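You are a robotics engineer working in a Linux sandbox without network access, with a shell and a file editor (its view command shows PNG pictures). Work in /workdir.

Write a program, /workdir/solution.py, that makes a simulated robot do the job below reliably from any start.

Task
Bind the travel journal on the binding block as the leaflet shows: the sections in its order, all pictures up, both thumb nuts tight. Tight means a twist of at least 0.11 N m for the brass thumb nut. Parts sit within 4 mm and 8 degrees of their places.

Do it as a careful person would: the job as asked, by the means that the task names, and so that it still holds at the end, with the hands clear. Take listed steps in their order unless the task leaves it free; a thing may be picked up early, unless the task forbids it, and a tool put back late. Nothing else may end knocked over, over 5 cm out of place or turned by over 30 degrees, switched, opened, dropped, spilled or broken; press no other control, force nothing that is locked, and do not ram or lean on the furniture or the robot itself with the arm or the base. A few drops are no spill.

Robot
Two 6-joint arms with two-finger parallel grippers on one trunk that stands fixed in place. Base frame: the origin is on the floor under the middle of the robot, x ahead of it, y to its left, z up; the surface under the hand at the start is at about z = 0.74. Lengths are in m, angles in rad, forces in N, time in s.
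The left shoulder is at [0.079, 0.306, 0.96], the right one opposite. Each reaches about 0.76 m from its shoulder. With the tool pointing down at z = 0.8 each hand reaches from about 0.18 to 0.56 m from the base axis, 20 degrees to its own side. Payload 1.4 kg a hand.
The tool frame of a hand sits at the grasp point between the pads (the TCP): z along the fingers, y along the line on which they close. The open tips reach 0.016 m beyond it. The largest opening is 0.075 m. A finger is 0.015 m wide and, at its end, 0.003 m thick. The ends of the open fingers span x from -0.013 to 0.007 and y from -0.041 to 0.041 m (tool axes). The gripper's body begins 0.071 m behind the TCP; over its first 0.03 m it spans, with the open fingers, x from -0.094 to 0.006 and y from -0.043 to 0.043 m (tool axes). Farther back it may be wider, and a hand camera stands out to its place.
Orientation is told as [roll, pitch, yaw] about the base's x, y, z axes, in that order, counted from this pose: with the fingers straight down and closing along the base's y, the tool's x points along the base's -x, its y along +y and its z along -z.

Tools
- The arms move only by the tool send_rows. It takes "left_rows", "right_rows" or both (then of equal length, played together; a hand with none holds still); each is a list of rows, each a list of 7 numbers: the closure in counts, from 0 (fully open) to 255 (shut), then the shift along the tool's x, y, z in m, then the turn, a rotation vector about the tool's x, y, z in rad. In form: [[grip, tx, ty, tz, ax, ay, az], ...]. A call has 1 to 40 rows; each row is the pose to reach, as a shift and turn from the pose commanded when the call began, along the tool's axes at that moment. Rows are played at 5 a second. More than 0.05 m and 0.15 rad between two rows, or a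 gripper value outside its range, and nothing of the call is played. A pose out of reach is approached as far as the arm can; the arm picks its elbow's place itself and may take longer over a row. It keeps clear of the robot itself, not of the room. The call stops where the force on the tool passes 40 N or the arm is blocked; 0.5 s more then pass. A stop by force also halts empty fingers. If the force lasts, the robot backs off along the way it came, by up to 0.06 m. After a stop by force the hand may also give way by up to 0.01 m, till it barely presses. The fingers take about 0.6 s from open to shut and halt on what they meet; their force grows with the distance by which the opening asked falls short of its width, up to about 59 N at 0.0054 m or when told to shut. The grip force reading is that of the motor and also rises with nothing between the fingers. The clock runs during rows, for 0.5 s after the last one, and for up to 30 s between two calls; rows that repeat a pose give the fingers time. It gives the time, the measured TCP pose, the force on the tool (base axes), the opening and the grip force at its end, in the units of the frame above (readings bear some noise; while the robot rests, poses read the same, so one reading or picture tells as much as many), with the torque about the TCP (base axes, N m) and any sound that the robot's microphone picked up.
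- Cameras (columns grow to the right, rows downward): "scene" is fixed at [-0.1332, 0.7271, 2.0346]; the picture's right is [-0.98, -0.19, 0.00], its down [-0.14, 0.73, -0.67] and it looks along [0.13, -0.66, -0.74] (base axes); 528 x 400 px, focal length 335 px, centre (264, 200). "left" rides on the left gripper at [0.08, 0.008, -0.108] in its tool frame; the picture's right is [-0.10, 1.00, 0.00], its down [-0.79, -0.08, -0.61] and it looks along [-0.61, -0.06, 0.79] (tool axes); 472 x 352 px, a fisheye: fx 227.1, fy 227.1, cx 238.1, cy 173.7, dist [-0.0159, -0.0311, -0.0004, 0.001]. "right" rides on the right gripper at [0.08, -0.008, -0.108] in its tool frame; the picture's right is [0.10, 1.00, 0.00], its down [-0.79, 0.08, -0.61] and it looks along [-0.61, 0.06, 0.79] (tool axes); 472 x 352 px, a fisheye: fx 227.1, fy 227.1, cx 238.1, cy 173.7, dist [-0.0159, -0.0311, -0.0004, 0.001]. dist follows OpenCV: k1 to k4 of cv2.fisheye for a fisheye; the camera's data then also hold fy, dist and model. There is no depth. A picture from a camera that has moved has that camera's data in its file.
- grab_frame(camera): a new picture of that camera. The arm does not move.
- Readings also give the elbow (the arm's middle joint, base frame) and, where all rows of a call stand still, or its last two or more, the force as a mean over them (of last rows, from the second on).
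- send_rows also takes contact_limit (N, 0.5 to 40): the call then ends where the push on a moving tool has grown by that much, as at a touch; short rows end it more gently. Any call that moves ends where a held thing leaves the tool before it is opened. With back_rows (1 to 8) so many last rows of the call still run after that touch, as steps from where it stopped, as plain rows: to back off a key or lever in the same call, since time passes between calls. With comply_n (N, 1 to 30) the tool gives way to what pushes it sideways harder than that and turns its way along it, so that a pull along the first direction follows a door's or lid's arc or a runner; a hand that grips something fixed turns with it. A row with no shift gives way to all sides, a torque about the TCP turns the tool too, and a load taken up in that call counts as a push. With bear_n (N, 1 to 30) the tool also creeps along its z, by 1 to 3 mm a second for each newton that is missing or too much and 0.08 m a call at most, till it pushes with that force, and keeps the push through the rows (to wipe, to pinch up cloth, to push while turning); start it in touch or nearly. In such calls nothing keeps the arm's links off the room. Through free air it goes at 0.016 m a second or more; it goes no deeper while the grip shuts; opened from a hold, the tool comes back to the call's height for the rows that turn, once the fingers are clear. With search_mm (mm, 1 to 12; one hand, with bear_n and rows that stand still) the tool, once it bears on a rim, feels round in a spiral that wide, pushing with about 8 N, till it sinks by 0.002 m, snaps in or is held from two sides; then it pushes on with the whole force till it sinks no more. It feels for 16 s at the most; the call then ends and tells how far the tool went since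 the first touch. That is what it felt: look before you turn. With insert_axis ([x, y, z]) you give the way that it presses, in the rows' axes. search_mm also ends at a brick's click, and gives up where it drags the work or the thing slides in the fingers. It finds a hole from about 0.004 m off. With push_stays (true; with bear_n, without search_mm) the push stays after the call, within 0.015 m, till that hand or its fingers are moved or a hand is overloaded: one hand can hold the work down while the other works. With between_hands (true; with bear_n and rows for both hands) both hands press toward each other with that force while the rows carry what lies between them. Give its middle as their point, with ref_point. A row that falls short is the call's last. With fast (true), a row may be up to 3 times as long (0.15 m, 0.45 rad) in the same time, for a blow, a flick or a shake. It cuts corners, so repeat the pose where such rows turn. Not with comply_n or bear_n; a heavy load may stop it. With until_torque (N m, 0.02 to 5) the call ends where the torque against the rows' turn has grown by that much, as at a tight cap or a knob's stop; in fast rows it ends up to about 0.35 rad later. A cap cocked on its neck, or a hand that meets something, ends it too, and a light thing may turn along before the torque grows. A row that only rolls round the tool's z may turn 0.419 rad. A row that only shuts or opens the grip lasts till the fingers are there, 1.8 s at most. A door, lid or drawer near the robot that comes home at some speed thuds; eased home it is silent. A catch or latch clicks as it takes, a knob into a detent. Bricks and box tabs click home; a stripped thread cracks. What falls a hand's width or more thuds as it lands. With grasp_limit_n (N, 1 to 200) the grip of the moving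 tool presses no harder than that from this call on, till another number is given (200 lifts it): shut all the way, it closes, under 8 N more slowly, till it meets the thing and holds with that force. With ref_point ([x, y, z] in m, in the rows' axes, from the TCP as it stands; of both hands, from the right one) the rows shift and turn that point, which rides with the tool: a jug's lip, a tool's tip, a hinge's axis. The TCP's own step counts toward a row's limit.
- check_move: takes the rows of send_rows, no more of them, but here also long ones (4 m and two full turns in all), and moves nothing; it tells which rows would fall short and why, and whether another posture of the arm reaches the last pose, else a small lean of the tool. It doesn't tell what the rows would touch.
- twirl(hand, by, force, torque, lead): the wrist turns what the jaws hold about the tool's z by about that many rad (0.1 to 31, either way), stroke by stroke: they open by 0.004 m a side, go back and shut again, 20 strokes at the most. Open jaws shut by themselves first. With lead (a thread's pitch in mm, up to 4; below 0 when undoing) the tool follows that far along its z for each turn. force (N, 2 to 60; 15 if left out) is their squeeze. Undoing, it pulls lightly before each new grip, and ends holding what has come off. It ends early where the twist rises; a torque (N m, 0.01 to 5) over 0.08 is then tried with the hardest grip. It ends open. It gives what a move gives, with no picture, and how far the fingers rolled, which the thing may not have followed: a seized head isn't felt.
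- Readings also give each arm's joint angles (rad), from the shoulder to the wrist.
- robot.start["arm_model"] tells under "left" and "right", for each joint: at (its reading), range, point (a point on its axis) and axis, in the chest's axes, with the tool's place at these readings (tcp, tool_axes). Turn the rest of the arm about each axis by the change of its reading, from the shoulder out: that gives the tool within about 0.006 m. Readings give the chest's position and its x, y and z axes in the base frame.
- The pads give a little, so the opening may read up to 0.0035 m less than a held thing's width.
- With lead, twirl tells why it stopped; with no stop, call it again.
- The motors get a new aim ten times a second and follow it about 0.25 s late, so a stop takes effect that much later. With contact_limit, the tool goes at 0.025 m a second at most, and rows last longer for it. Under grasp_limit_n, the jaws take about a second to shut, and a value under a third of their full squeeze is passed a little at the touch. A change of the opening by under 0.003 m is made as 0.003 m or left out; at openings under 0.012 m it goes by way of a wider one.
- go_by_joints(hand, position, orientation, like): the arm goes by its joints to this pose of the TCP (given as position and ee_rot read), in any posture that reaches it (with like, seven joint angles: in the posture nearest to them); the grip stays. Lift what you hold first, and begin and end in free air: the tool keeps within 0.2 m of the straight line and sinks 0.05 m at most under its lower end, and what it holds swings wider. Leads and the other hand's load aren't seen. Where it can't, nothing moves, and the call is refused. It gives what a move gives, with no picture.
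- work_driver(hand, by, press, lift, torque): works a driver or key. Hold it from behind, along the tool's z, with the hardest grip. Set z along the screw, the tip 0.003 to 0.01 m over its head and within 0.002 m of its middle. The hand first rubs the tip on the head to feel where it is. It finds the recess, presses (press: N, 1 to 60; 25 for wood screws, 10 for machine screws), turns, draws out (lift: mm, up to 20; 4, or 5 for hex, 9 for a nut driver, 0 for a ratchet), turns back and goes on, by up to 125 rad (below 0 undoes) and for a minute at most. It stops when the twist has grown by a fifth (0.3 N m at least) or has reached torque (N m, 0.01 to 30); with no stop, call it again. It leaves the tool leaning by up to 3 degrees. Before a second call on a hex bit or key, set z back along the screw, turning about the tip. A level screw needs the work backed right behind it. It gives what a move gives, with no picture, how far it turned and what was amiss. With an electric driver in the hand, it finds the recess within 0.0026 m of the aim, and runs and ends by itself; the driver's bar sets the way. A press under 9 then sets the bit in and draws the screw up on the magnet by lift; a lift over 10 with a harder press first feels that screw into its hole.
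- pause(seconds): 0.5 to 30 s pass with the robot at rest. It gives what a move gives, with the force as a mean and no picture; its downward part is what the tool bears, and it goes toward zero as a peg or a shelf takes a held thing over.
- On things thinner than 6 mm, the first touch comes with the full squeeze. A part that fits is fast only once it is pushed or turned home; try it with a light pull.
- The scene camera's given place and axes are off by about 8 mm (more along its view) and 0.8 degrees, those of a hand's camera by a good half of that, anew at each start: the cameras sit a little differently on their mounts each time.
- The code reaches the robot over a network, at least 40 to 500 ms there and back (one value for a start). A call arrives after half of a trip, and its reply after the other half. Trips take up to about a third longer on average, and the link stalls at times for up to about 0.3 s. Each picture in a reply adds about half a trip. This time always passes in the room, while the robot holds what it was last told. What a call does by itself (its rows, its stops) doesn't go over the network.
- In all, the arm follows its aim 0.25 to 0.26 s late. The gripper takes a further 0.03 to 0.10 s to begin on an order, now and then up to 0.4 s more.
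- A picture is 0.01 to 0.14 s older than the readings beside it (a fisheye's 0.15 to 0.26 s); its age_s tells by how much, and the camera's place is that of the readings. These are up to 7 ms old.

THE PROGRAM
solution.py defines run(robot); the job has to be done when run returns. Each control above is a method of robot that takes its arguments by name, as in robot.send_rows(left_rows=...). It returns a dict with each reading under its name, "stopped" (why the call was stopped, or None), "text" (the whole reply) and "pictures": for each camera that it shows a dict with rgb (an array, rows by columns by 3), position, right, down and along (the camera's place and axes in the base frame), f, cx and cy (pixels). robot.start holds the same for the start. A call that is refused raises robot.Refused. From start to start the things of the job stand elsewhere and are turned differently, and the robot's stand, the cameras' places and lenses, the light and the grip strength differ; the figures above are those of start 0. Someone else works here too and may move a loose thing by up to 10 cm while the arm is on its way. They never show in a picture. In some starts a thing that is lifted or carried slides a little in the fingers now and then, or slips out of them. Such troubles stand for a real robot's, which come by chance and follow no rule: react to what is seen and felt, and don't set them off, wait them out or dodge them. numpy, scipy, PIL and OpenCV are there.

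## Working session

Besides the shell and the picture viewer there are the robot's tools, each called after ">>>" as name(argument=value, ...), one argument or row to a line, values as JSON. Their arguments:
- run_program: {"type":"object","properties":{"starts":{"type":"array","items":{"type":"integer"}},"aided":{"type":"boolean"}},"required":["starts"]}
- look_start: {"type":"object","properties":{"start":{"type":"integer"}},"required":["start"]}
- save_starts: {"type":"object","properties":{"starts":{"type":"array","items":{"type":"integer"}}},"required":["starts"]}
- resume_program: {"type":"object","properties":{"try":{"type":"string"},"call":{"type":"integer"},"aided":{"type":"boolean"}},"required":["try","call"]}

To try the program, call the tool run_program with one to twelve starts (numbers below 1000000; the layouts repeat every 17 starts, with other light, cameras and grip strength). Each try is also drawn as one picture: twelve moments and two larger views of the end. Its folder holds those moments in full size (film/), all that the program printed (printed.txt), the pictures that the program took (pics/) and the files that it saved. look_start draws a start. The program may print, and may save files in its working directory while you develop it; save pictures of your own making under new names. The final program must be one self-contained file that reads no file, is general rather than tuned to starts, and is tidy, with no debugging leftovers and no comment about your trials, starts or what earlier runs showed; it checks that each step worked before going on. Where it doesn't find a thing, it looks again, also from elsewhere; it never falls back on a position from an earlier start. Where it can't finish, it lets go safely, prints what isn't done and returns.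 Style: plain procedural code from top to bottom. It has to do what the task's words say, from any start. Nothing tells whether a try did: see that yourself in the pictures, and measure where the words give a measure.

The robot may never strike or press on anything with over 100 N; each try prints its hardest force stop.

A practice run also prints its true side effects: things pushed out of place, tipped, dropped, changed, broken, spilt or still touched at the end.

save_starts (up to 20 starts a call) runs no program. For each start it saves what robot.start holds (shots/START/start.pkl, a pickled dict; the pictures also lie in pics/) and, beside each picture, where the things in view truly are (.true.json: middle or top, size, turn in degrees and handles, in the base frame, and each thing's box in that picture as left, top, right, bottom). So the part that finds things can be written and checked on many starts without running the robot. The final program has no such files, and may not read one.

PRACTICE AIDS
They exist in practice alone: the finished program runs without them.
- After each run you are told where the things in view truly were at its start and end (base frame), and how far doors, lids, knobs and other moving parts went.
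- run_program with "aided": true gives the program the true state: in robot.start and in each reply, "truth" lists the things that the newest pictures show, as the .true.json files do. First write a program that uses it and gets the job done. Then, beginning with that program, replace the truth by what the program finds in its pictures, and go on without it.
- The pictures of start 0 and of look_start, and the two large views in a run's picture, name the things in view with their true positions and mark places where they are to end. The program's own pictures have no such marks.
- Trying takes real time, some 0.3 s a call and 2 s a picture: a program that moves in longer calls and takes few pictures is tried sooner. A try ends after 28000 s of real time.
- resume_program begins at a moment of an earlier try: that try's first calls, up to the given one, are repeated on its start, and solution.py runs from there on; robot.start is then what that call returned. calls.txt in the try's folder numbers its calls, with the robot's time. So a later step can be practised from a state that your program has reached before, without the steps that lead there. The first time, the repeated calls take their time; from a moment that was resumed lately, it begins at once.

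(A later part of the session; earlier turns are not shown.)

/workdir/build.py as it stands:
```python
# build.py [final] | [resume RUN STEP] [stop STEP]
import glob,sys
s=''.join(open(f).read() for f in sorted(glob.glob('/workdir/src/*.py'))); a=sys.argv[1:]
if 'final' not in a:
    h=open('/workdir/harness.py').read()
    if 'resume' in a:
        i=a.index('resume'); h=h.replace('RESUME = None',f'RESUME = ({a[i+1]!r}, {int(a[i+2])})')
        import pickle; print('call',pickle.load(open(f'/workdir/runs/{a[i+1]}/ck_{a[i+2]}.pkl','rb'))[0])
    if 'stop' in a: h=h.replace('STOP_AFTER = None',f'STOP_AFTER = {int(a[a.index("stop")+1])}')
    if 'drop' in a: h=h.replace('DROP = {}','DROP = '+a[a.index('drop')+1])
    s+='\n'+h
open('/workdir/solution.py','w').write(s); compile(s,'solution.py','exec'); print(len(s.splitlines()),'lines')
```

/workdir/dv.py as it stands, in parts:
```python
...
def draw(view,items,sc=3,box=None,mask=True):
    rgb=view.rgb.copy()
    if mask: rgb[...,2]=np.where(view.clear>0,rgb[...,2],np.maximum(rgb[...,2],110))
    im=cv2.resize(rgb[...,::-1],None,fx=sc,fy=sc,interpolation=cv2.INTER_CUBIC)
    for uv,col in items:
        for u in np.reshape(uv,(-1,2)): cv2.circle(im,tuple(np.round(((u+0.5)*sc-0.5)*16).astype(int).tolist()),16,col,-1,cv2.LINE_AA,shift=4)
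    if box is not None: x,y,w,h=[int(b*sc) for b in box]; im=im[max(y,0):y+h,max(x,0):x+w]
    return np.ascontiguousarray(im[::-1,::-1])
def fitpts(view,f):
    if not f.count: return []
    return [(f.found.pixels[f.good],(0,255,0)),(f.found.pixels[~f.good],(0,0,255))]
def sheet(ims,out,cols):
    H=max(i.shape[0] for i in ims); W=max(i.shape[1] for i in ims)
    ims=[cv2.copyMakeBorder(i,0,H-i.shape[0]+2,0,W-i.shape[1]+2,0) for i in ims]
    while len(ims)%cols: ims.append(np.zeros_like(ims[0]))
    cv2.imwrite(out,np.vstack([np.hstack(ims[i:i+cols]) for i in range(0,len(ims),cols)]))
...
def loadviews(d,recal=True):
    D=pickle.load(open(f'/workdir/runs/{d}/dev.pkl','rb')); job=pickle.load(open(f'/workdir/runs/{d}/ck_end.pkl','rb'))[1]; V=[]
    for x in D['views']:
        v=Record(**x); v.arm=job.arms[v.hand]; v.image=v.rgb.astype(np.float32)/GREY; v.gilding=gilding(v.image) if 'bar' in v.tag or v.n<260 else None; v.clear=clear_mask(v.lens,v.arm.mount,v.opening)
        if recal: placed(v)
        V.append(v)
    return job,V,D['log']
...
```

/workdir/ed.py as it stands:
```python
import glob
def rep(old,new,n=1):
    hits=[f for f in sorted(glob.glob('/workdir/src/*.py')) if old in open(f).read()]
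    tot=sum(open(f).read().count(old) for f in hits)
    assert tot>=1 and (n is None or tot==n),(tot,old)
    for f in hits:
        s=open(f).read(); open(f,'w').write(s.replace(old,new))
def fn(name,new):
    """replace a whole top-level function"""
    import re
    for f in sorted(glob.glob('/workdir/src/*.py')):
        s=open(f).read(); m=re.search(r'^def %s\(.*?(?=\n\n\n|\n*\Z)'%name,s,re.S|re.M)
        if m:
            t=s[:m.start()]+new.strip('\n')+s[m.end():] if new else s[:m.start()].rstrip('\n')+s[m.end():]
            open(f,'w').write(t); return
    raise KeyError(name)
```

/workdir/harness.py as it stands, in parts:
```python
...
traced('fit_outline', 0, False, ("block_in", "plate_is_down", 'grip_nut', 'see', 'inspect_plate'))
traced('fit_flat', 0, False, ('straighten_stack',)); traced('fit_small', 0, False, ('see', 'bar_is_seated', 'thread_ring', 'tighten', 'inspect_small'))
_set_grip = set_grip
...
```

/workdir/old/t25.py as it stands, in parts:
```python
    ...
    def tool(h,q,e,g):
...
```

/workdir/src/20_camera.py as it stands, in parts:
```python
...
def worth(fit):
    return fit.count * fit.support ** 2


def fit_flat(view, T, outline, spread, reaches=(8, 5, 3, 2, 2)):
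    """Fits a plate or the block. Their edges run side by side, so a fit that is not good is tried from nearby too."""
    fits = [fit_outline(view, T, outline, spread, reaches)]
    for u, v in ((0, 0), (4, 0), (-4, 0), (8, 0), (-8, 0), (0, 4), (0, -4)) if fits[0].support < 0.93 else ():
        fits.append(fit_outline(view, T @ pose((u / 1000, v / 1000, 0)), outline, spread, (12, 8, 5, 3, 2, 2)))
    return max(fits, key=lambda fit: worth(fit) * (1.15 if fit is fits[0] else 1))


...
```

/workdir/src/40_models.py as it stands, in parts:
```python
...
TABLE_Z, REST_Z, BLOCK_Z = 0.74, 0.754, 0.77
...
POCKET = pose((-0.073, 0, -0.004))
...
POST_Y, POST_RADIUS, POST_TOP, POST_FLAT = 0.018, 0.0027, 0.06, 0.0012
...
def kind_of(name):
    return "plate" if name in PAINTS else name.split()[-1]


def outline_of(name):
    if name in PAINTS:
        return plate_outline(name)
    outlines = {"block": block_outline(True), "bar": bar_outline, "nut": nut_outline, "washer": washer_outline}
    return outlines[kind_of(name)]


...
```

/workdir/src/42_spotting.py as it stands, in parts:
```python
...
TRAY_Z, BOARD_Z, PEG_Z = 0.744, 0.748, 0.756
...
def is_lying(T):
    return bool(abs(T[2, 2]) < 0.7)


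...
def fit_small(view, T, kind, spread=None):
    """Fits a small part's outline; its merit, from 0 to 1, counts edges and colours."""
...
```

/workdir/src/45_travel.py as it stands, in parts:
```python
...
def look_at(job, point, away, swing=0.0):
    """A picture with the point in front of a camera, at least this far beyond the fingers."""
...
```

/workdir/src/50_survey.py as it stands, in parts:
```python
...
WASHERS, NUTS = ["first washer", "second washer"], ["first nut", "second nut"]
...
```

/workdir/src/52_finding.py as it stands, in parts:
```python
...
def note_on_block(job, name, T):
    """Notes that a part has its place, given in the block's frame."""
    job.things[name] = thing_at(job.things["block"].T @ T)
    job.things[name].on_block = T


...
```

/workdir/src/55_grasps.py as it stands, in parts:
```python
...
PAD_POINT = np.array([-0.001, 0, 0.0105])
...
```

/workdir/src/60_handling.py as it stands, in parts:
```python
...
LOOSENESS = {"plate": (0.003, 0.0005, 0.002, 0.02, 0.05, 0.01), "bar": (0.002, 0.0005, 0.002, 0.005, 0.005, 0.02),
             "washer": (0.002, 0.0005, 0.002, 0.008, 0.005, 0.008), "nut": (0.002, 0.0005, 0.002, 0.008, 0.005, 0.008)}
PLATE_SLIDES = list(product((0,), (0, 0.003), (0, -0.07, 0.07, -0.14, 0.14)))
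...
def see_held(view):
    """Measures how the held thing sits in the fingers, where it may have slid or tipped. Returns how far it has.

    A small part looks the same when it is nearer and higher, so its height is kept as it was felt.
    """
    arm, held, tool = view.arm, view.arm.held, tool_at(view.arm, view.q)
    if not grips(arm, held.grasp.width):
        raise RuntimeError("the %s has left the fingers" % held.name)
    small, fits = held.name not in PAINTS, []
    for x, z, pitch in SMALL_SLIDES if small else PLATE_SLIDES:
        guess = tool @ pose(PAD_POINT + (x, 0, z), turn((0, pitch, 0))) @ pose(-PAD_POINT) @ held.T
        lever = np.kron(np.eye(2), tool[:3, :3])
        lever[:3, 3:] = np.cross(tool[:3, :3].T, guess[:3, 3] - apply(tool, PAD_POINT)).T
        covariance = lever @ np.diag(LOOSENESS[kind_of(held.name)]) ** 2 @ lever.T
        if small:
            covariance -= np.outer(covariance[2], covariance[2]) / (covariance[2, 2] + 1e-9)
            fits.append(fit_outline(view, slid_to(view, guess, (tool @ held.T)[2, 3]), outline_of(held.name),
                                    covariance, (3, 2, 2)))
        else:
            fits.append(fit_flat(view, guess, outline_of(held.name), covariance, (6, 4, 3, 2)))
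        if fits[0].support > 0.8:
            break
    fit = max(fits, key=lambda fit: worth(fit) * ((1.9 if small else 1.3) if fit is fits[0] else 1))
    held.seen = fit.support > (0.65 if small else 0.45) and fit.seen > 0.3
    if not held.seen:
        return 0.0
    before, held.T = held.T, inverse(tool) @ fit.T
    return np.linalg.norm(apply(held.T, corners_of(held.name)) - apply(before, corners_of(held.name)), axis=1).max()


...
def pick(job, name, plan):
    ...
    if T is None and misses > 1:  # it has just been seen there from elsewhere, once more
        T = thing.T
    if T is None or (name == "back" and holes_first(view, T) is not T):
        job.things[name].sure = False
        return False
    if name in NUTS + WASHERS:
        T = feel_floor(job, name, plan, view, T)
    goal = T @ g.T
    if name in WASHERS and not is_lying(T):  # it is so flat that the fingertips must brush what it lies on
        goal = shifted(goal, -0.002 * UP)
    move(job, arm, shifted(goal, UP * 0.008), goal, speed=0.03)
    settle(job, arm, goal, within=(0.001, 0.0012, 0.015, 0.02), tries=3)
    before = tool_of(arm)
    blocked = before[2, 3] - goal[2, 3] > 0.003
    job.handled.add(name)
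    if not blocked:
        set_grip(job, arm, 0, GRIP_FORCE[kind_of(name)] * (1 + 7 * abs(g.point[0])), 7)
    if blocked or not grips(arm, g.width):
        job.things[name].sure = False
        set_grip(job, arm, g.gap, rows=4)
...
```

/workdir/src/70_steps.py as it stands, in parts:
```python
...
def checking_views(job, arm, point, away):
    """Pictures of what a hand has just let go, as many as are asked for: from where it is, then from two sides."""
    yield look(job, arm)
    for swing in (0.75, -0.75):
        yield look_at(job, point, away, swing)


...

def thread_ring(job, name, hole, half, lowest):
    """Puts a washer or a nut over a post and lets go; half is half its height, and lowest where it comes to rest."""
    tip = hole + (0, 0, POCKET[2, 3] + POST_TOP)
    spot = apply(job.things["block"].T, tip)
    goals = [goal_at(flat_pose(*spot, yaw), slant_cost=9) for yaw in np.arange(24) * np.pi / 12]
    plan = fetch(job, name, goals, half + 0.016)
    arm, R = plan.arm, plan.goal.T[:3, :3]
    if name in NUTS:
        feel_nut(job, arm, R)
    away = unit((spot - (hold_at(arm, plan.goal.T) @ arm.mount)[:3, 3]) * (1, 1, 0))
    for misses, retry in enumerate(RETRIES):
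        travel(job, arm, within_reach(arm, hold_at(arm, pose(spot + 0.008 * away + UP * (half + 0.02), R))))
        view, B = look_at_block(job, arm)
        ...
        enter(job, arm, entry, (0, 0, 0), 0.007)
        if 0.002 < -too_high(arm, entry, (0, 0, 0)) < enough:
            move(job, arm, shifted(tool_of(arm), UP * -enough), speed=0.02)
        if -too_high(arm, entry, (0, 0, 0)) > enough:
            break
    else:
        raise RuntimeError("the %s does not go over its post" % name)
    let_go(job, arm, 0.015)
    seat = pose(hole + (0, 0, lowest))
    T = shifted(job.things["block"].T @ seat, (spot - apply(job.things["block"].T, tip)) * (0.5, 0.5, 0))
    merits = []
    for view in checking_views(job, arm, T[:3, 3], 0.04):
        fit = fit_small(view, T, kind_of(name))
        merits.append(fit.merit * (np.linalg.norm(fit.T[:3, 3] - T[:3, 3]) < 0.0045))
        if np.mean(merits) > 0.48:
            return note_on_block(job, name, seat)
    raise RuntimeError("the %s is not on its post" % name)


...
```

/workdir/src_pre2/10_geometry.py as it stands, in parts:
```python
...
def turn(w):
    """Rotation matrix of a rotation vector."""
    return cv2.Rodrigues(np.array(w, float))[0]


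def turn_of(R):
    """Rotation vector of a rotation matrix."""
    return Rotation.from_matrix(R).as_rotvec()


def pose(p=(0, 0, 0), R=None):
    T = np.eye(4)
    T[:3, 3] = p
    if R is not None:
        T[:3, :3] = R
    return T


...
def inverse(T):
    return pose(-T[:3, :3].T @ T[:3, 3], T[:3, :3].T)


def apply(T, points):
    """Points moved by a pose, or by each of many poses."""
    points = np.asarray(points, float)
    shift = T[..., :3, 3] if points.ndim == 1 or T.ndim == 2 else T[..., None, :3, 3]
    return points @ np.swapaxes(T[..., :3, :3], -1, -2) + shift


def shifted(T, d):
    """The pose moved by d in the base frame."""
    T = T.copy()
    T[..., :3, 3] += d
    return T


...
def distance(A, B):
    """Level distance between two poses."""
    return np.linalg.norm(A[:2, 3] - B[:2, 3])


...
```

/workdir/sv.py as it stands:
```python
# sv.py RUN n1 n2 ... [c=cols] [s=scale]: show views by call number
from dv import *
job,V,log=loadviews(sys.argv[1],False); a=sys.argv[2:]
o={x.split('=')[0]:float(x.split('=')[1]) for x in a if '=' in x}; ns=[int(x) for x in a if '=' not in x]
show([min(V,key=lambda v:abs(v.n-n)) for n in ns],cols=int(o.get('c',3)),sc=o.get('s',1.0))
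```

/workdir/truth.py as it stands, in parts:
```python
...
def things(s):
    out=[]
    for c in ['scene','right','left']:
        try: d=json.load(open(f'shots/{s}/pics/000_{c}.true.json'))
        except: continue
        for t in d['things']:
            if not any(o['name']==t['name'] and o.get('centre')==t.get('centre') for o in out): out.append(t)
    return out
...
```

View /workdir/v/a.png

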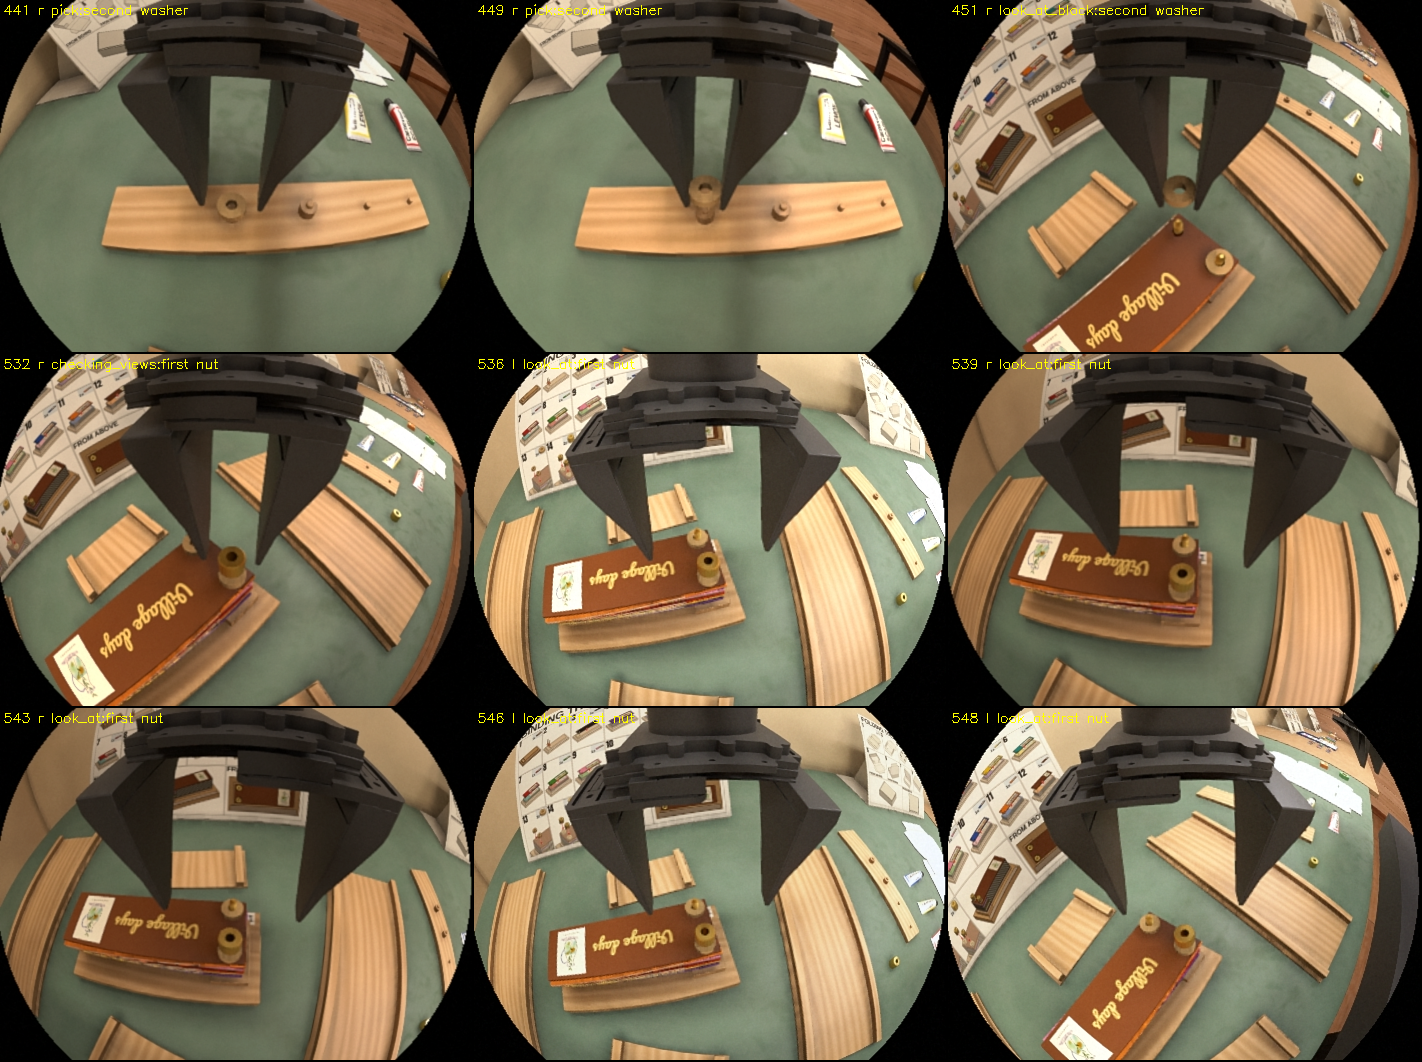

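```bash
cd /workdir && cat > t90.py <<'EOF'
import re,glob,numpy as np
np.set_printoptions(linewidth=200,suppress=True,precision=1)
rows={'nut':[],'washer':[]}; seen=[]
for f in sorted(glob.glob('runs/03[589]_*/trace.txt')+glob.glob('runs/043_*/trace.txt')):
    cur=None; k=0
    for l in open(f):
        m=re.match(r'\s*\d+\s+\d+ (put_nut|put_washer|square_stack|tighten|lay_plate)',l)
        if m: cur={'put_nut':'nut','put_washer':'washer'}.get(m.group(1)); k=0
        m=re.match(r'\s*(\d+)\s+\d+  fit_small  -> fit s(\S+) v(\S+) m(\S+) <(\S+) (\S+) (\S+)',l)
        if m and cur: rows[cur].append((f[5:17],int(m.group(1)),k,float(m.group(2)),float(m.group(4)),float(m.group(7)))); k+=1
        m=re.match(r'\s*(\d+)\s+\d+   see (\w+) washer -> <(\S+) (\S+) (\S+)',l)
        if m: seen.append(float(m.group(5)))
for kind,r in rows.items():
    a=np.array([x[2:] for x in r]); first=a[a[:,0]==0]
    print(kind,len(first),'z pct',np.percentile(first[:,3],[0,2,10,50,90,98,100]),'merit pct',np.percentile(first[:,2]*100,[0,2,10,50,90]))
    print('  later views',[(x[0][-9:],x[1],x[3],x[4],x[5]) for x in r if x[2]>0])
print('washer seen z',np.sort(np.array(seen))[:25])
EOF
python t90.py
```

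```text
nut 84 z pct [825.1 825.7 826.2 828.  829.8 830.1 830.4] merit pct [ 9. 41. 74. 82. 89.]
  later views [('_start53/', 512, 0.84, 0.81, 827.6), ('_start85/', 580, 0.34, 0.12, 825.8), ('_start85/', 582, 0.21, 0.0, 826.8), ('_start86/', 543, 0.32, 0.13, 825.9), ('_start86/', 545, 0.34, 0.01, 826.5), ('_start93/', 533, 0.87, 0.87, 829.4), ('_start93/', 535, 0.97, 0.97, 829.3), ('_start104', 553, 0.84, 0.84, 825.7), ('_start104', 556, 0.84, 0.84, 827.4), ('_start113', 536, 0.92, 0.92, 828.9), ('_start113', 539, 0.92, 0.92, 830.9)]
washer 86 z pct [811.3 811.4 812.2 813.3 814.3 814.7 815. ] merit pct [ 0.  13.3 60.  73.  86. ]
  later views [('_start62/', 498, 0.42, 0.0, 811.6), ('_start62/', 501, 0.24, 0.0, 811.5), ('_start62/', 559, 0.67, 0.53, 812.0), ('_start73/', 367, 0.85, 0.67, 811.8), ('_start73/', 370, 1.0, 0.83, 813.7), ('_start113', 460, 0.39, 0.0, 811.0), ('_start113', 463, 0.3, 0.0, 811.1)]
washer seen z [742.  742.1 742.2 742.2 742.2 742.3 742.4 742.4 742.4 742.4 742.4 742.5 742.6 742.7 742.7 742.7 742.7 742.8 742.8 742.8 742.9 743.  743.1 743.2 743.2]
```

```bash
cd /workdir && awk '/checkpoint 7/{f=1} /checkpoint 8/{f=0} f' runs/043_start106/trace.txt | cut -c1-140 | grep -v "fit_outline\|see block" | head -90
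```

```text
 251    554 ## checkpoint 7
 251    554 lay_plate pink
 251    554  plan_move  -> L c1.7 p[-33.   0.   0.] t39 r3 y-0
 251    554  pick pink L c1.7 p[-33.   0.   0.] t39 r3 y-0
 254    560   see pink -> <582.2 -31.1 756.8 y-87.7 l0.0>
 255    563   settle  -> 0.4251
 256    565   shut -> 55.1
 258    567   see_held  -> 0.004259
 258    567   pick -> True
 260    576  see_held  -> 0.0002518
 260    576  look_at_block  -> (,<450.0 174.2 769.4 y-85.5 l0.0>)
 262    582  settle  -> 0.7308
 263    582  see_held  -> 0.001776
 268    590  settle  -> 0.7958
 269    590  see_held  -> 0.001946
 273    597  settle  -> 0.8196
 274    597  see_held  -> 0.0004081
 276    601  see_held  -> 0.02734
 276    601  too_high  -> 0.00218
 279    609  see_held  -> 0.009325
 279    609  look_at_block  -> (,<449.7 174.2 769.0 y-85.6 l0.0>)
 287    624  settle  -> 5.242
 288    624  see_held  -> 0.004789
 295    633  settle  -> 2.65
 296    633  see_held  -> 0.0002679
 298    638  see_held  -> 0.0007582
 298    638  too_high  -> 0.008487
 301    644  see_held  -> 0.005479
 301    644  look_at_block  -> (,<450.3 173.6 769.9 y-85.6 l0.0>)
 306    655  settle  -> 0.1479
 307    655  see_held  -> 0.002461
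 308    658  settle  -> 0.2421
 309    658  see_held  -> 0.009083
 311    662  settle  -> 0.8287
 312    662  see_held  -> 0.004935
 314    666  see_held  -> 0.004349
 314    666  too_high  -> 0.005162
 317    672  see_held  -> 0.01252
 317    672  look_at_block  -> (,<449.6 173.6 769.3 y-85.7 l0.0>)
 322    682  settle  -> 0.7001
 323    682  see_held  -> 0.009906
 325    686  settle  -> 0.2075
 326    686  see_held  -> 0.001905
 327    689  settle  -> 0.4279
 328    689  see_held  -> 0.002245
 330    693  see_held  -> 0.003901
 330    693  too_high  -> 0.004361
 333    699  see_held  -> 0.005811
 333    699  look_at_block  -> (,<449.7 173.5 769.7 y-85.6 l0.0>)
 336    708  settle  -> 0.8922
 337    708  see_held  -> 0.00548
 340    712  settle  -> 0.663
 341    712  see_held  -> 0.0004006
 343    716  see_held  -> 0.00552
 343    716  too_high  -> 0.00318
 346    724  see_held  -> 0.001806
 346    724  look_at_block  -> (,<450.0 173.5 769.8 y-85.5 l0.0>)
 350    733  settle  -> 0.9209
 351    733  see_held  -> 0.00376
 358    743  settle  -> 1.077
 359    743  see_held  -> 0.0005835
 361    747  see_held  -> 0.001294
 361    747  too_high  -> 0.003771
 364    754  see_held  -> 0.001454
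 364    754  look_at_block  -> (,<449.8 173.5 769.7 y-85.6 l0.0>)
 368    763  settle  -> 0.6084
 369    763  see_held  -> 0.0007781
 371    767  see_held  -> 0.002528
 371    767  too_high  -> 0.00352
 374    774  see_held  -> 0.001155
 374    774  look_at_block  -> (,<449.8 173.4 769.6 y-85.5 l0.0>)
 381    786  settle  -> 0.6901
 382    786  see_held  -> 0.004059
 383    789  settle  -> 0.7306
 384    789  see_held  -> 0.006456
 391    799  settle  -> 1.059
 392    799  see_held  -> 0.007954
 394    803  see_held  -> 0.003634
 394    803  too_high  -> 0.004489
 397    810  see_held  -> 0.002053
 397    810  look_at_block  -> (,<450.0 173.9 769.7 y-85.5 l0.0>)
 403    821  settle  -> 0.6679
 404    821  see_held  -> 0.005238
 407    826  settle  -> 0.8497
 408    826  see_held  -> 0.0007201
 410    830  see_held  -> 0.0009307
 410    830  too_high  -> 0.004329
 413    837  see_held  -> 0.006362
 413    837  look_at_block  -> (,<450.1 174.0 769.6 y-85.5 l0.0>)
 419    848  settle  -> 0.7762
```

```bash
cd /workdir && sed -n 1,60p dv.py; python sv.py 043_start106 258 274 276 296 298 341
```

```text
import glob,pickle,sys
for f in sorted(glob.glob('/workdir/src/*.py')): exec(compile(open(f).read(),f,'exec'))
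np.set_printoptions(linewidth=220,suppress=True,precision=2)
def nominal(h):
    R=Rotation.from_rotvec([-0.4967,-0.5476,1.6012] if h=='left' else [-0.5334,-0.4838,1.4155]).as_matrix()
    return pose((0.08,0.008*SIDE[h],-0.108),R)
def oldviews(d):
    log=pickle.load(open(f'/workdir/runs/{d}/log.pkl','rb')); last=log[0][2]; V=[]; prev={h:None for h in HANDS}; cmd={}
    for n,k,r in log:
        if r and 'left_position' in r: last=r
        if n=='cmd': cmd[k['h']]=pose(k['p'],k['R'])
        if n=='grab_frame':
            h=k['camera']; pic=r['pictures'][h]; Tt=read_pose(last,h)
            V.append(Record(hand=h,rgb=pic['rgb'],image=pic['rgb'].astype(np.float32)/110,lens=make_lens(pic),opening=last[h+'_opening'],tool=Tt,q=joints_for(h,Tt),qc=joints_for(h,cmd[h]),reply=last))
    M={}
    for h in HANDS:
        w=[v for v in V if v.hand==h and v.tool[2,3]>1.1 and v.opening>0.07]
        if w: M[h],s=find_mount(w[0],nominal(h),w[0].opening); print(d,h,difference(M[h],nominal(h))*1e3,round(s,2))
        else: M[h]=nominal(h)
    for v in V: v.mount=M[v.hand]; v.T=v.tool@v.mount; v.clear=clear_mask(v.lens,v.mount,v.opening)
    return V
def draw(view,items,sc=3,box=None,mask=True):
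    rgb=view.rgb.copy()
    if mask: rgb[...,2]=np.where(view.clear>0,rgb[...,2],np.maximum(rgb[...,2],110))
    im=cv2.resize(rgb[...,::-1],None,fx=sc,fy=sc,interpolation=cv2.INTER_CUBIC)
    for uv,col in items:
        for u in np.reshape(uv,(-1,2)): cv2.circle(im,tuple(np.round(((u+0.5)*sc-0.5)*16).astype(int).tolist()),16,col,-1,cv2.LINE_AA,shift=4)
    if box is not None: x,y,w,h=[int(b*sc) for b in box]; im=im[max(y,0):y+h,max(x,0):x+w]
    return np.ascontiguousarray(im[::-1,::-1])
def fitpts(view,f):
    if not f.count: return []
    return [(f.found.pixels[f.good],(0,255,0)),(f.found.pixels[~f.good],(0,0,255))]
def sheet(ims,out,cols):
    H=max(i.shape[0] for i in ims); W=max(i.shape[1] for i in ims)
    ims=[cv2.copyMakeBorder(i,0,H-i.shape[0]+2,0,W-i.shape[1]+2,0) for i in ims]
    while len(ims)%cols: ims.append(np.zeros_like(ims[0]))
    cv2.imwrite(out,np.vstack([np.hstack(ims[i:i+cols]) for i in range(0,len(ims),cols)]))
COLS=[(200,0,0),(0,140,0),(0,0,220),(160,0,160),(0,140,200),(120,120,0),(0,0,0),(120,120,120)]
def plot(series,w=300,h=260,title='',line=True):
    im=np.full((h,w,3),255,np.uint8); X=np.concatenate([s[0] for s in series]); Y=np.concatenate([s[1] for s in series])
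    x0,x1,y0,y1=X.min(),X.max()+1e-9,Y.min(),Y.max()+1e-9
    f=lambda x,y:(int(30+(x-x0)/(x1-x0)*(w-36)),int(h-16-(y-y0)/(y1-y0)*(h-30)))
    def ticks(a,b):
        s=10**np.floor(np.log10((b-a)/2.5)); s*=[1,2,5][int(np.searchsorted([2,5],(b-a)/2.5/s))]; return np.arange(np.ceil(a/s),b/s)*s
    for t in ticks(x0,x1): cv2.line(im,f(t,y0),f(t,y1),(220,220,220)); cv2.putText(im,f'{t:g}',(f(t,y0)[0]-8,h-3),0,0.35,(0,0,0))
    for t in ticks(y0,y1): cv2.line(im,f(x0,t),f(x1,t),(220,220,220)); cv2.putText(im,f'{t:g}',(1,f(x0,t)[1]+3),0,0.35,(0,0,0))
    for k,(x,y) in enumerate(series):
        P=[f(a,b) for a,b in zip(x,y)]
        if line: cv2.polylines(im,[np.array(P)],False,COLS[k%8],1,cv2.LINE_AA)
        for p in P: cv2.circle(im,p,1+(not line),COLS[k%8],-1)
    cv2.putText(im,title,(34,11),0,0.4,(0,0,0)); return im
def rect(view,P,z,u0,u1,v0,v1,res=0.00025,grid=10):
    U,W=np.meshgrid(np.arange(u0,u1,res)+res/2,np.arange(v1,v0,-res)-res/2); uv=project(view,apply(P,np.stack([U,W,U*0+z],-1)))
    im=cv2.remap(view.rgb,uv.astype(np.float32),None,cv2.INTER_CUBIC)[...,::-1].copy(); ov=im.copy()
    for x in range(int(np.ceil(u0*1000/grid))*grid,int(u1*1000)+1,grid):
        c=int(round((x/1000-u0)/res)); cv2.line(ov,(c,0),(c,9999),(255,255,255) if x else (0,255,255))
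        if x%(2*grid)==0: cv2.putText(im,str(x),(c+2,10),0,0.4,(255,255,255));cv2.putText(ov,str(x),(c+2,10),0,0.4,(255,255,255))
    for y in range(int(np.ceil(v0*1000/grid))*grid,int(v1*1000)+1,grid):
        c=int(round((v1-y/1000)/res)); cv2.line(ov,(0,c),(9999,c),(255,255,255) if y else (0,255,255))
        if y%(2*grid)==0: cv2.putText(im,str(y),(2,c-2),0,0.4,(255,255,255));cv2.putText(ov,str(y),(2,c-2),0,0.4,(255,255,255))
```

View /workdir/v/a.png

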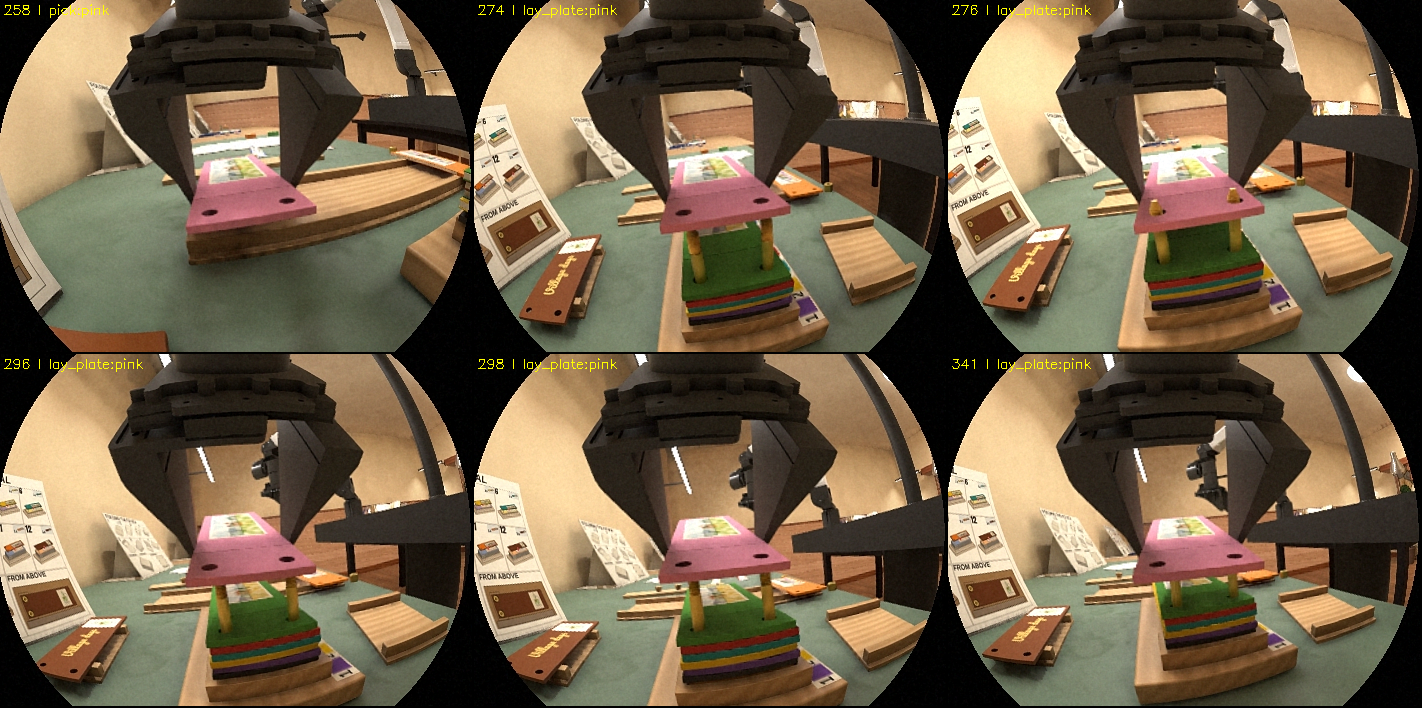

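```bash
cd /workdir && sed -n 60,100p dv.py; cat > t91.py <<'EOF'
from dv import *
job,V,log=loadviews('043_start106',False)
ims=[]
for n in (258,260,263,269,274,276):
    v=min(V,key=lambda v:abs(v.n-n)); tool=v.T@inverse(v.mount); name,HT=v.held; fits=[]
    for x,z,pitch in PLATE_SLIDES:
        guess = tool @ pose(PAD_POINT + (x, 0, z), turn((0, pitch, 0))) @ pose(-PAD_POINT) @ HT
        lever = np.kron(np.eye(2), tool[:3, :3])
        lever[:3, 3:] = np.cross(tool[:3, :3].T, guess[:3, 3] - apply(tool, PAD_POINT)).T
        cov = lever @ np.diag(LOOSENESS['plate']) ** 2 @ lever.T
        fits.append(fit_flat(v, guess, outline_of(name), cov, (6, 4, 3, 2)))
    print(n,' | '.join('s%.2f w%.0f p%.0f'%(f.support,worth(f),np.degrees(turn_of((inverse(tool)@f.T)[:3,:3]@V[[w.n for w in V].index(258)].held[1][:3,:3].T)[1])) for f in fits))
    if n in (258,274,276):
        for f in (fits[0],max(fits,key=worth)): ims.append(draw(v,fitpts(v,f),3,(140,110,180,110),False))
sheet(ims,'v/a.png',2)
EOF
python t91.py
```

```text
        if y%(2*grid)==0: cv2.putText(im,str(y),(2,c-2),0,0.4,(255,255,255));cv2.putText(ov,str(y),(2,c-2),0,0.4,(255,255,255))
    return cv2.addWeighted(im,0.7,ov,0.3,0)
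NAMES={'black':'back','brown':'front','binding':'block'}
def truth_poses(T):
    out={}
    for t in T:
        if 'yaw' not in t: continue
        n=t['name'].split()[0]; n=NAMES.get(n,n)
        if 'section' in t['name'] or 'cover' in t['name']: out[n]=flat_pose(*t['centre'][:2],t['centre'][2]+0.002,np.radians(t['yaw']))
        elif n=='block': out[n]=flat_pose(*t['centre'][:2],0.77,np.radians(t['yaw']))
    return out
def quiet(f,*a):
    import io,contextlib
    with contextlib.redirect_stdout(io.StringIO()): return f(*a)

# ---- dev harness
import os,time,traceback
class Spy:
    def __init__(s,robot,n=0): s.r=robot; s.start=robot.start; s.Refused=robot.Refused; s.n=n; s.last=robot.start; s.t=robot.start.get('time',0); s.truth=robot.start.get('truth'); s.log=[]; s.views=[]; s.tag=''
    def __getattr__(s,n):
        f=getattr(s.r,n)
        def g(**k):
            s.n+=1
            r=f(**k); s.t=r.get('time',s.t); s.truth=r.get('truth',s.truth)
            if 'left_position' in r: s.last=r
            s.log.append((s.n,n,k,{a:b for a,b in r.items() if a not in('pictures','truth')}))
            if r.get('stopped'): print(f'   [call {s.n} {n} stopped: {r["stopped"]}]')
            return r
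        return g
_look=look
def look(job,arm):
    v=_look(job,arm); r=job.robot
    r.views.append(dict(n=r.n,tag=sys._getframe(1).f_code.co_name+':'+r.tag,hand=arm.hand,q=v.q,T=v.T.copy(),rgb=np.round(v.image*GREY).astype(np.uint8),opening=arm.opening,mount=arm.mount,lens=arm.lens,truth=r.truth,held=None if arm.held is None else (arm.held.name,arm.held.T.copy()),things={k:t.T.copy() for k,t in job.things.items()}))
    return v
def checkpoint(job,name):
    r=job.robot; job.robot=None
    pickle.dump((r.n,job),open(f'ck_{name}.pkl','wb')); job.robot=r; print(f'## checkpoint {name} call {r.n} t={r.t}')
def restore(robot,path):
    n,job=pickle.load(open(path,'rb')); job.robot=Spy(robot,n); return job
def finish(job):
    r=job.robot; pickle.dump(dict(views=r.views,log=r.log),open('dev.pkl','wb')); checkpoint(job,'end')
258 s0.84 w95 p0 | s0.84 w94 p0 | s0.86 w100 p0 | s0.53 w25 p-5 | s0.78 w74 p1 | s0.84 w94 p0 | s0.84 w93 p0 | s0.84 w94 p0 | s0.49 w20 p-6 | s0.49 w18 p10
260 s0.86 w102 p1 | s0.88 w110 p0 | s0.89 w111 p0 | s0.88 w110 p0 | s0.87 w102 p1 | s0.87 w105 p1 | s0.89 w112 p0 | s0.89 w112 p0 | s0.89 w109 p0 | s0.83 w88 p1
263 s0.78 w75 p1 | s0.82 w86 p1 | s0.78 w75 p1 | s0.52 w23 p-4 | s0.56 w27 p6 | s0.79 w76 p1 | s0.79 w77 p1 | s0.78 w73 p1 | s0.52 w24 p-4 | s0.86 w96 p15
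269 s0.78 w74 p1 | s0.85 w97 p1 | s0.76 w68 p1 | s0.57 w31 p-3 | s0.79 w70 p15 | s0.79 w77 p1 | s0.83 w91 p1 | s0.80 w80 p1 | s0.55 w28 p-3 | s0.80 w77 p15
274 s0.81 w84 p1 | s0.85 w97 p1 | s0.84 w96 p1 | s0.84 w95 p1 | s0.63 w33 p14 | s0.84 w96 p1 | s0.88 w107 p1 | s0.82 w85 p1 | s0.65 w43 p0 | s0.76 w64 p14
276 s0.72 w58 p1 | s0.54 w26 p-5 | s0.76 w68 p1 | s0.55 w27 p-5 | s0.79 w71 p15 | s0.74 w62 p1 | s0.72 w60 p1 | s0.74 w64 p1 | s0.52 w24 p-5 | s0.73 w57 p15
```

View /workdir/v/a.png

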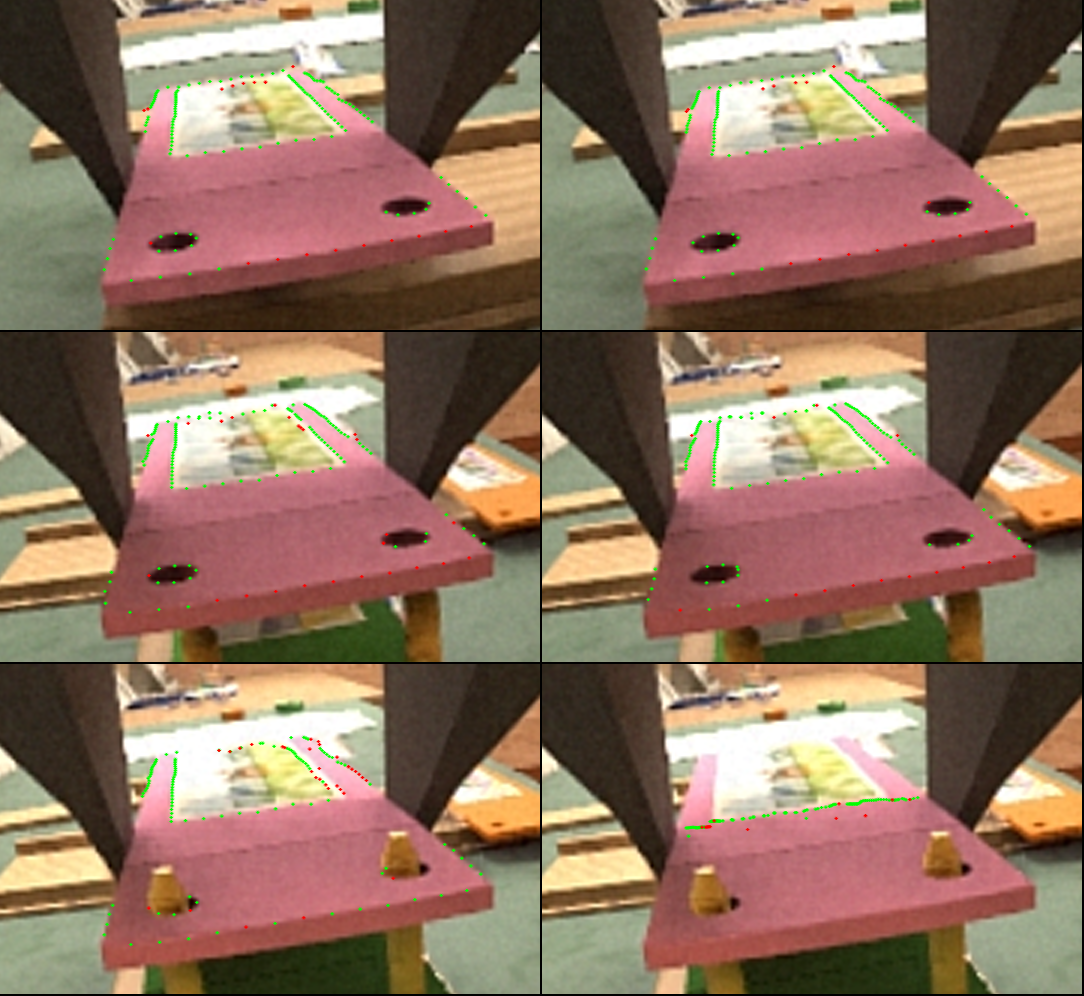

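```bash
cd /workdir && for x in "103 261" "106 507" "112 317" "108 206"; do set -- $x; echo "== $1"; awk -v n=$2 '$1>=n-6 && $1<=n+32' runs/043_start$1/trace.txt | grep -v "fit_outline\|see block\|settle\|STOPPED\|plan_move" | cut -c1-110 | head -24; done
```

```text
== 103
 256    638   see blue -> <469.0 252.2 757.7 y-82.8 l0.0>
 258    644   shut -> 55.1
 260    646   see_held  -> 0.0003616
 260    646   pick -> True
 263    651  !! lay_plate: the left arm was stopped: stopped in row 8 (left hand): the held thing left the too
 263    651 free_hands 
 265    655 lay_plate blue
 265    655  inspect_plate blue
 267    660   inspect_plate -> True
 267    660  pick blue L c0.1 p[-18.   0.   0.] t0 r0 y-0
 269    668   see blue -> <472.2 253.4 757.4 y-83.3 l0.0>
 271    673   shut -> 55.1
 273    676   see_held  -> 0.0004909
 273    676   pick -> True
 275    683  see_held  -> 0.0004128
 275    683  look_at_block  -> (,<420.5 21.0 770.3 y-90.2 l0.0>)
 278    691  see_held  -> 0.001613
 282    697  see_held  -> 0.0009404
 284    701  see_held  -> 0.001017
 284    701  too_high  -> -0.01124
 285    704  too_high  -> -0.0006356
 287    708  plate_is_down L blue <0.0 0.0 31.5 y0.0 l0.0>
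 288    708   plate_is_down -> True
 288    708 ## checkpoint 9
== 106
 502   1008   see orange -> <316.3 -41.2 759.2 y-87.8 l0.0>
 504   1014   shut -> 55.1
 506   1016   see_held  -> 0.002168
 506   1016   pick -> True
 509   1020  !! lay_plate: the left arm was stopped: stopped in row 6 (left hand): the held thing left the too
 509   1020 free_hands 
 511   1024 lay_plate orange
 511   1024  inspect_plate orange
 514   1034   inspect_plate -> True
 514   1034  pick orange L c0.5 p[-33.   0.   0.] t24 r0 y-0
 517   1045   see orange -> <314.4 -38.2 759.9 y-88.2 l0.0>
 522   1054   shut -> 55.1
 524   1056   see_held  -> 0.001702
 524   1056   pick -> True
 526   1062  see_held  -> 0.0005263
 526   1062  look_at_block  -> (,<450.8 173.5 770.6 y-85.5 l0.0>)
 535   1076  see_held  -> 0.0009155
 537   1079  see_held  -> 0.001096
 537   1079  too_high  -> -0.008615
 538   1082  too_high  -> -0.0003527
== 112
 311    842   plate_is_down -> True
 311    842 ## checkpoint 9
 311    842 lay_plate orange
 311    842  pick orange L c1.5 p[-33.   0.   0.] t39 r0 y-0
 314    849   see orange -> <363.7 -160.3 759.8 y-86.7 l0.0>
 316    855   shut -> 55.1
 319    860   !! pick: the left arm was stopped: stopped in row 7 (left hand): the held thing left the tool; t
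 319    860 free_hands 
 321    864 lay_plate orange
 321    864  inspect_plate orange
 324    875   inspect_plate -> True
 324    875  pick orange L c1.5 p[-33.   0.   0.] t39 r0 y-0
 327    887   see orange -> <363.3 -160.6 760.2 y-86.6 l0.0>
 330    895   shut -> 55.1
 332    897   see_held  -> 0.000476
 332    897   pick -> True
 335    904  !! lay_plate: the left arm was stopped: stopped in row 9 (left hand): the held thing left the too
 335    904 free_hands 
 337    908 lay_plate orange
 337    908  inspect_plate orange
 340    919   inspect_plate -> True
 340    919  pick orange L c1.5 p[-33.   0.   0.] t39 r0 y-0
 343    931   see orange -> <368.5 -160.0 759.2 y-85.4 l0.0>
 345    937   shut -> 55.1
== 108
 201    431   see green -> <365.2 280.1 758.0 y-89.8 l0.0>
 205    438   shut -> 55.0
 208    442   !! pick: the left arm was stopped: stopped in row 7 (left hand): the held thing left the tool; t
 208    442 free_hands 
 210    445 lay_plate green
 210    445  inspect_plate green
 212    451   inspect_plate -> True
 212    451  pick green L c0.0 p[-18.   0.   0.] t0 r0 y-0
 214    458   see green -> <368.4 280.3 758.0 y-90.0 l0.0>
 216    463   shut -> 55.0
 218    465   see_held  -> 0.000704
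 218    465   pick -> True
 220    470  see_held  -> 0.001727
 220    470  look_at_block  -> (,<407.9 71.1 770.3 y-91.5 l0.0>)
 223    477  see_held  -> 0.002395
 227    482  see_held  -> 0.0008465
 229    485  see_held  -> 0.001395
 229    485  too_high  -> -0.009318
 230    488  too_high  -> 0.0002362
 232    491  plate_is_down L green <0.0 0.0 23.5 y0.0 l0.0>
 233    491   plate_is_down -> True
 233    491 ## checkpoint 7
 233    491 lay_plate pink
 233    491  pick pink R c1.3 p[-18.   0.   0.] t24 r0 y180
```

```bash
cd /workdir && cat > e56.py <<'EOF'
from ed import *
rep('''    if name in WASHERS and not is_lying(T):
        floors, reach = ((TABLE_Z, BOARD_Z, PEG_Z), reach) if name in job.handled else ((TABLE_Z, PEG_Z), 0.008)
''','''    if name in WASHERS and not is_lying(T):
        on_peg = name not in job.handled and T[2, 3] > BOARD_Z
        floors, reach = ((PEG_Z,), 0.011) if on_peg else ((TABLE_Z, BOARD_Z, PEG_Z), reach)
''')
rep('''    fit = max(fits, key=lambda fit: worth(fit) * ((1.9 if small else 1.3) if fit is fits[0] else 1))
''','''    weights = np.array([worth(fit) for fit in fits])
    weights[0] *= 1.9 if small else 1.3
    if not small:  # seen edge on, a plate's outline would suit any line in the picture
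        weights *= [min(apply(inverse(fit.T), view.T[:3, 3])[2] / 0.03, 1) for fit in fits]
    fit = fits[weights.argmax()]
''')
rep('''def thread_ring(job, name, hole, half, lowest):
    """Puts a washer or a nut over a post and lets go; half is half its height, and lowest where it comes to rest."""
    tip = hole + (0, 0, POCKET[2, 3] + POST_TOP)
    spot = apply(job.things["block"].T, tip)
''','''def ring_is_on(views, name, T):
    """Whether the views show a washer or a nut on its post at T; a picture tells its height less well than its place."""
    merits = []
    for view in views:
        fit = fit_small(view, T, kind_of(name))
        merits.append(fit.merit * (distance(fit.T, T) < 0.0045 and abs(fit.T[2, 3] - T[2, 3]) < 0.008))
        if np.mean(merits) > 0.48:
            return True
    return False


def thread_ring(job, name, hole, half, lowest):
    """Puts a washer or a nut over a post and lets go; half is half its height, and lowest where it comes to rest."""
    tip, seat = hole + (0, 0, POCKET[2, 3] + POST_TOP), pose(hole + (0, 0, lowest))
    spot, T = apply(job.things["block"].T, tip), job.things["block"].T @ seat
    views = (look_at(job, T[:3, 3], 0.05, swing) for swing in (0, 0.75))
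    if name in job.handled and ring_is_on(views, name, T):  # it has got there in spite of a mishap
        return note_on_block(job, name, seat)
''')
rep('''    seat = pose(hole + (0, 0, lowest))
    T = shifted(job.things["block"].T @ seat, (spot - apply(job.things["block"].T, tip)) * (0.5, 0.5, 0))
    merits = []
    for view in checking_views(job, arm, T[:3, 3], 0.04):
        fit = fit_small(view, T, kind_of(name))
        merits.append(fit.merit * (np.linalg.norm(fit.T[:3, 3] - T[:3, 3]) < 0.0045))
        if np.mean(merits) > 0.48:
            return note_on_block(job, name, seat)
    raise RuntimeError("the %s is not on its post" % name)
''','''    T = shifted(job.things["block"].T @ seat, (spot - apply(job.things["block"].T, tip)) * (0.5, 0.5, 0))
    if not ring_is_on(checking_views(job, arm, T[:3, 3], 0.04), name, T):
        raise RuntimeError("the %s is not on its post" % name)
    note_on_block(job, name, seat)
''')
EOF
python e56.py; sed -i "s/'see', 'bar_is_seated', 'thread_ring'/'see', 'bar_is_seated', 'ring_is_on'/" harness.py; python build.py final && python lint.py; sed -n 100,125p dv.py | cut -c1-220
```

```text
2959 lines
dups []
2959 lines; longest 121 over 130: 0 over 120: 1
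['print("The journal is bound. The nuts took %.2f and %.2f N m, as read."', 'print("Stopped, as %s. Not done: %s." % (error, "; ".join(step[0] for step in steps)))', 'print("The hands are not clear, as %s." % error)']
    r=job.robot; pickle.dump(dict(views=r.views,log=r.log),open('dev.pkl','wb')); checkpoint(job,'end')
def loadviews(d,recal=True):
    D=pickle.load(open(f'/workdir/runs/{d}/dev.pkl','rb')); job=pickle.load(open(f'/workdir/runs/{d}/ck_end.pkl','rb'))[1]; V=[]
    for x in D['views']:
        v=Record(**x); v.arm=job.arms[v.hand]; v.image=v.rgb.astype(np.float32)/GREY; v.gilding=gilding(v.image) if 'bar' in v.tag or v.n<260 else None; v.clear=clear_mask(v.lens,v.arm.mount,v.opening)
        if recal: placed(v)
        V.append(v)
    return job,V,D['log']
def mm(T): return np.round(np.r_[T[:3,3]*1000,np.degrees(yaw_of(T))],1)
def show(V,out='v/a.png',cols=3,sc=1.2):
    ims=[]
    for v in V:
        im=cv2.resize(np.ascontiguousarray(v.rgb[::-1,::-1,::-1]),None,fx=sc,fy=sc,interpolation=cv2.INTER_CUBIC)
        cv2.putText(im,f'{v.n} {v.hand[0]} {v.tag}',(3,14),0,0.45,(0,255,255),1); ims.append(im)
    sheet(ims,out,cols)
def all_truth(job):
    out=[]
    for T in [job.robot.start.get('truth')]+[v['truth'] for v in job.robot.views]:
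        for t in T or []:
            if 'centre' in t and not any(o['name']==t['name'] and np.linalg.norm(np.subtract(o['centre'],t['centre']))<0.004 for o in out): out.append(t)
    return out
def report(job):
    T=truth_poses(all_truth(job))
    print('errors',job.errors[:15]*1e3,job.errors[15:]*1e3,len(job.sightings))
    for n in FLAT_THINGS:
        print(n,(mm(job.things[n].T)-mm(T[n])) if n in job.things and n in T else 'MISSING' if n not in job.things else 'notruth',end='; ')
```

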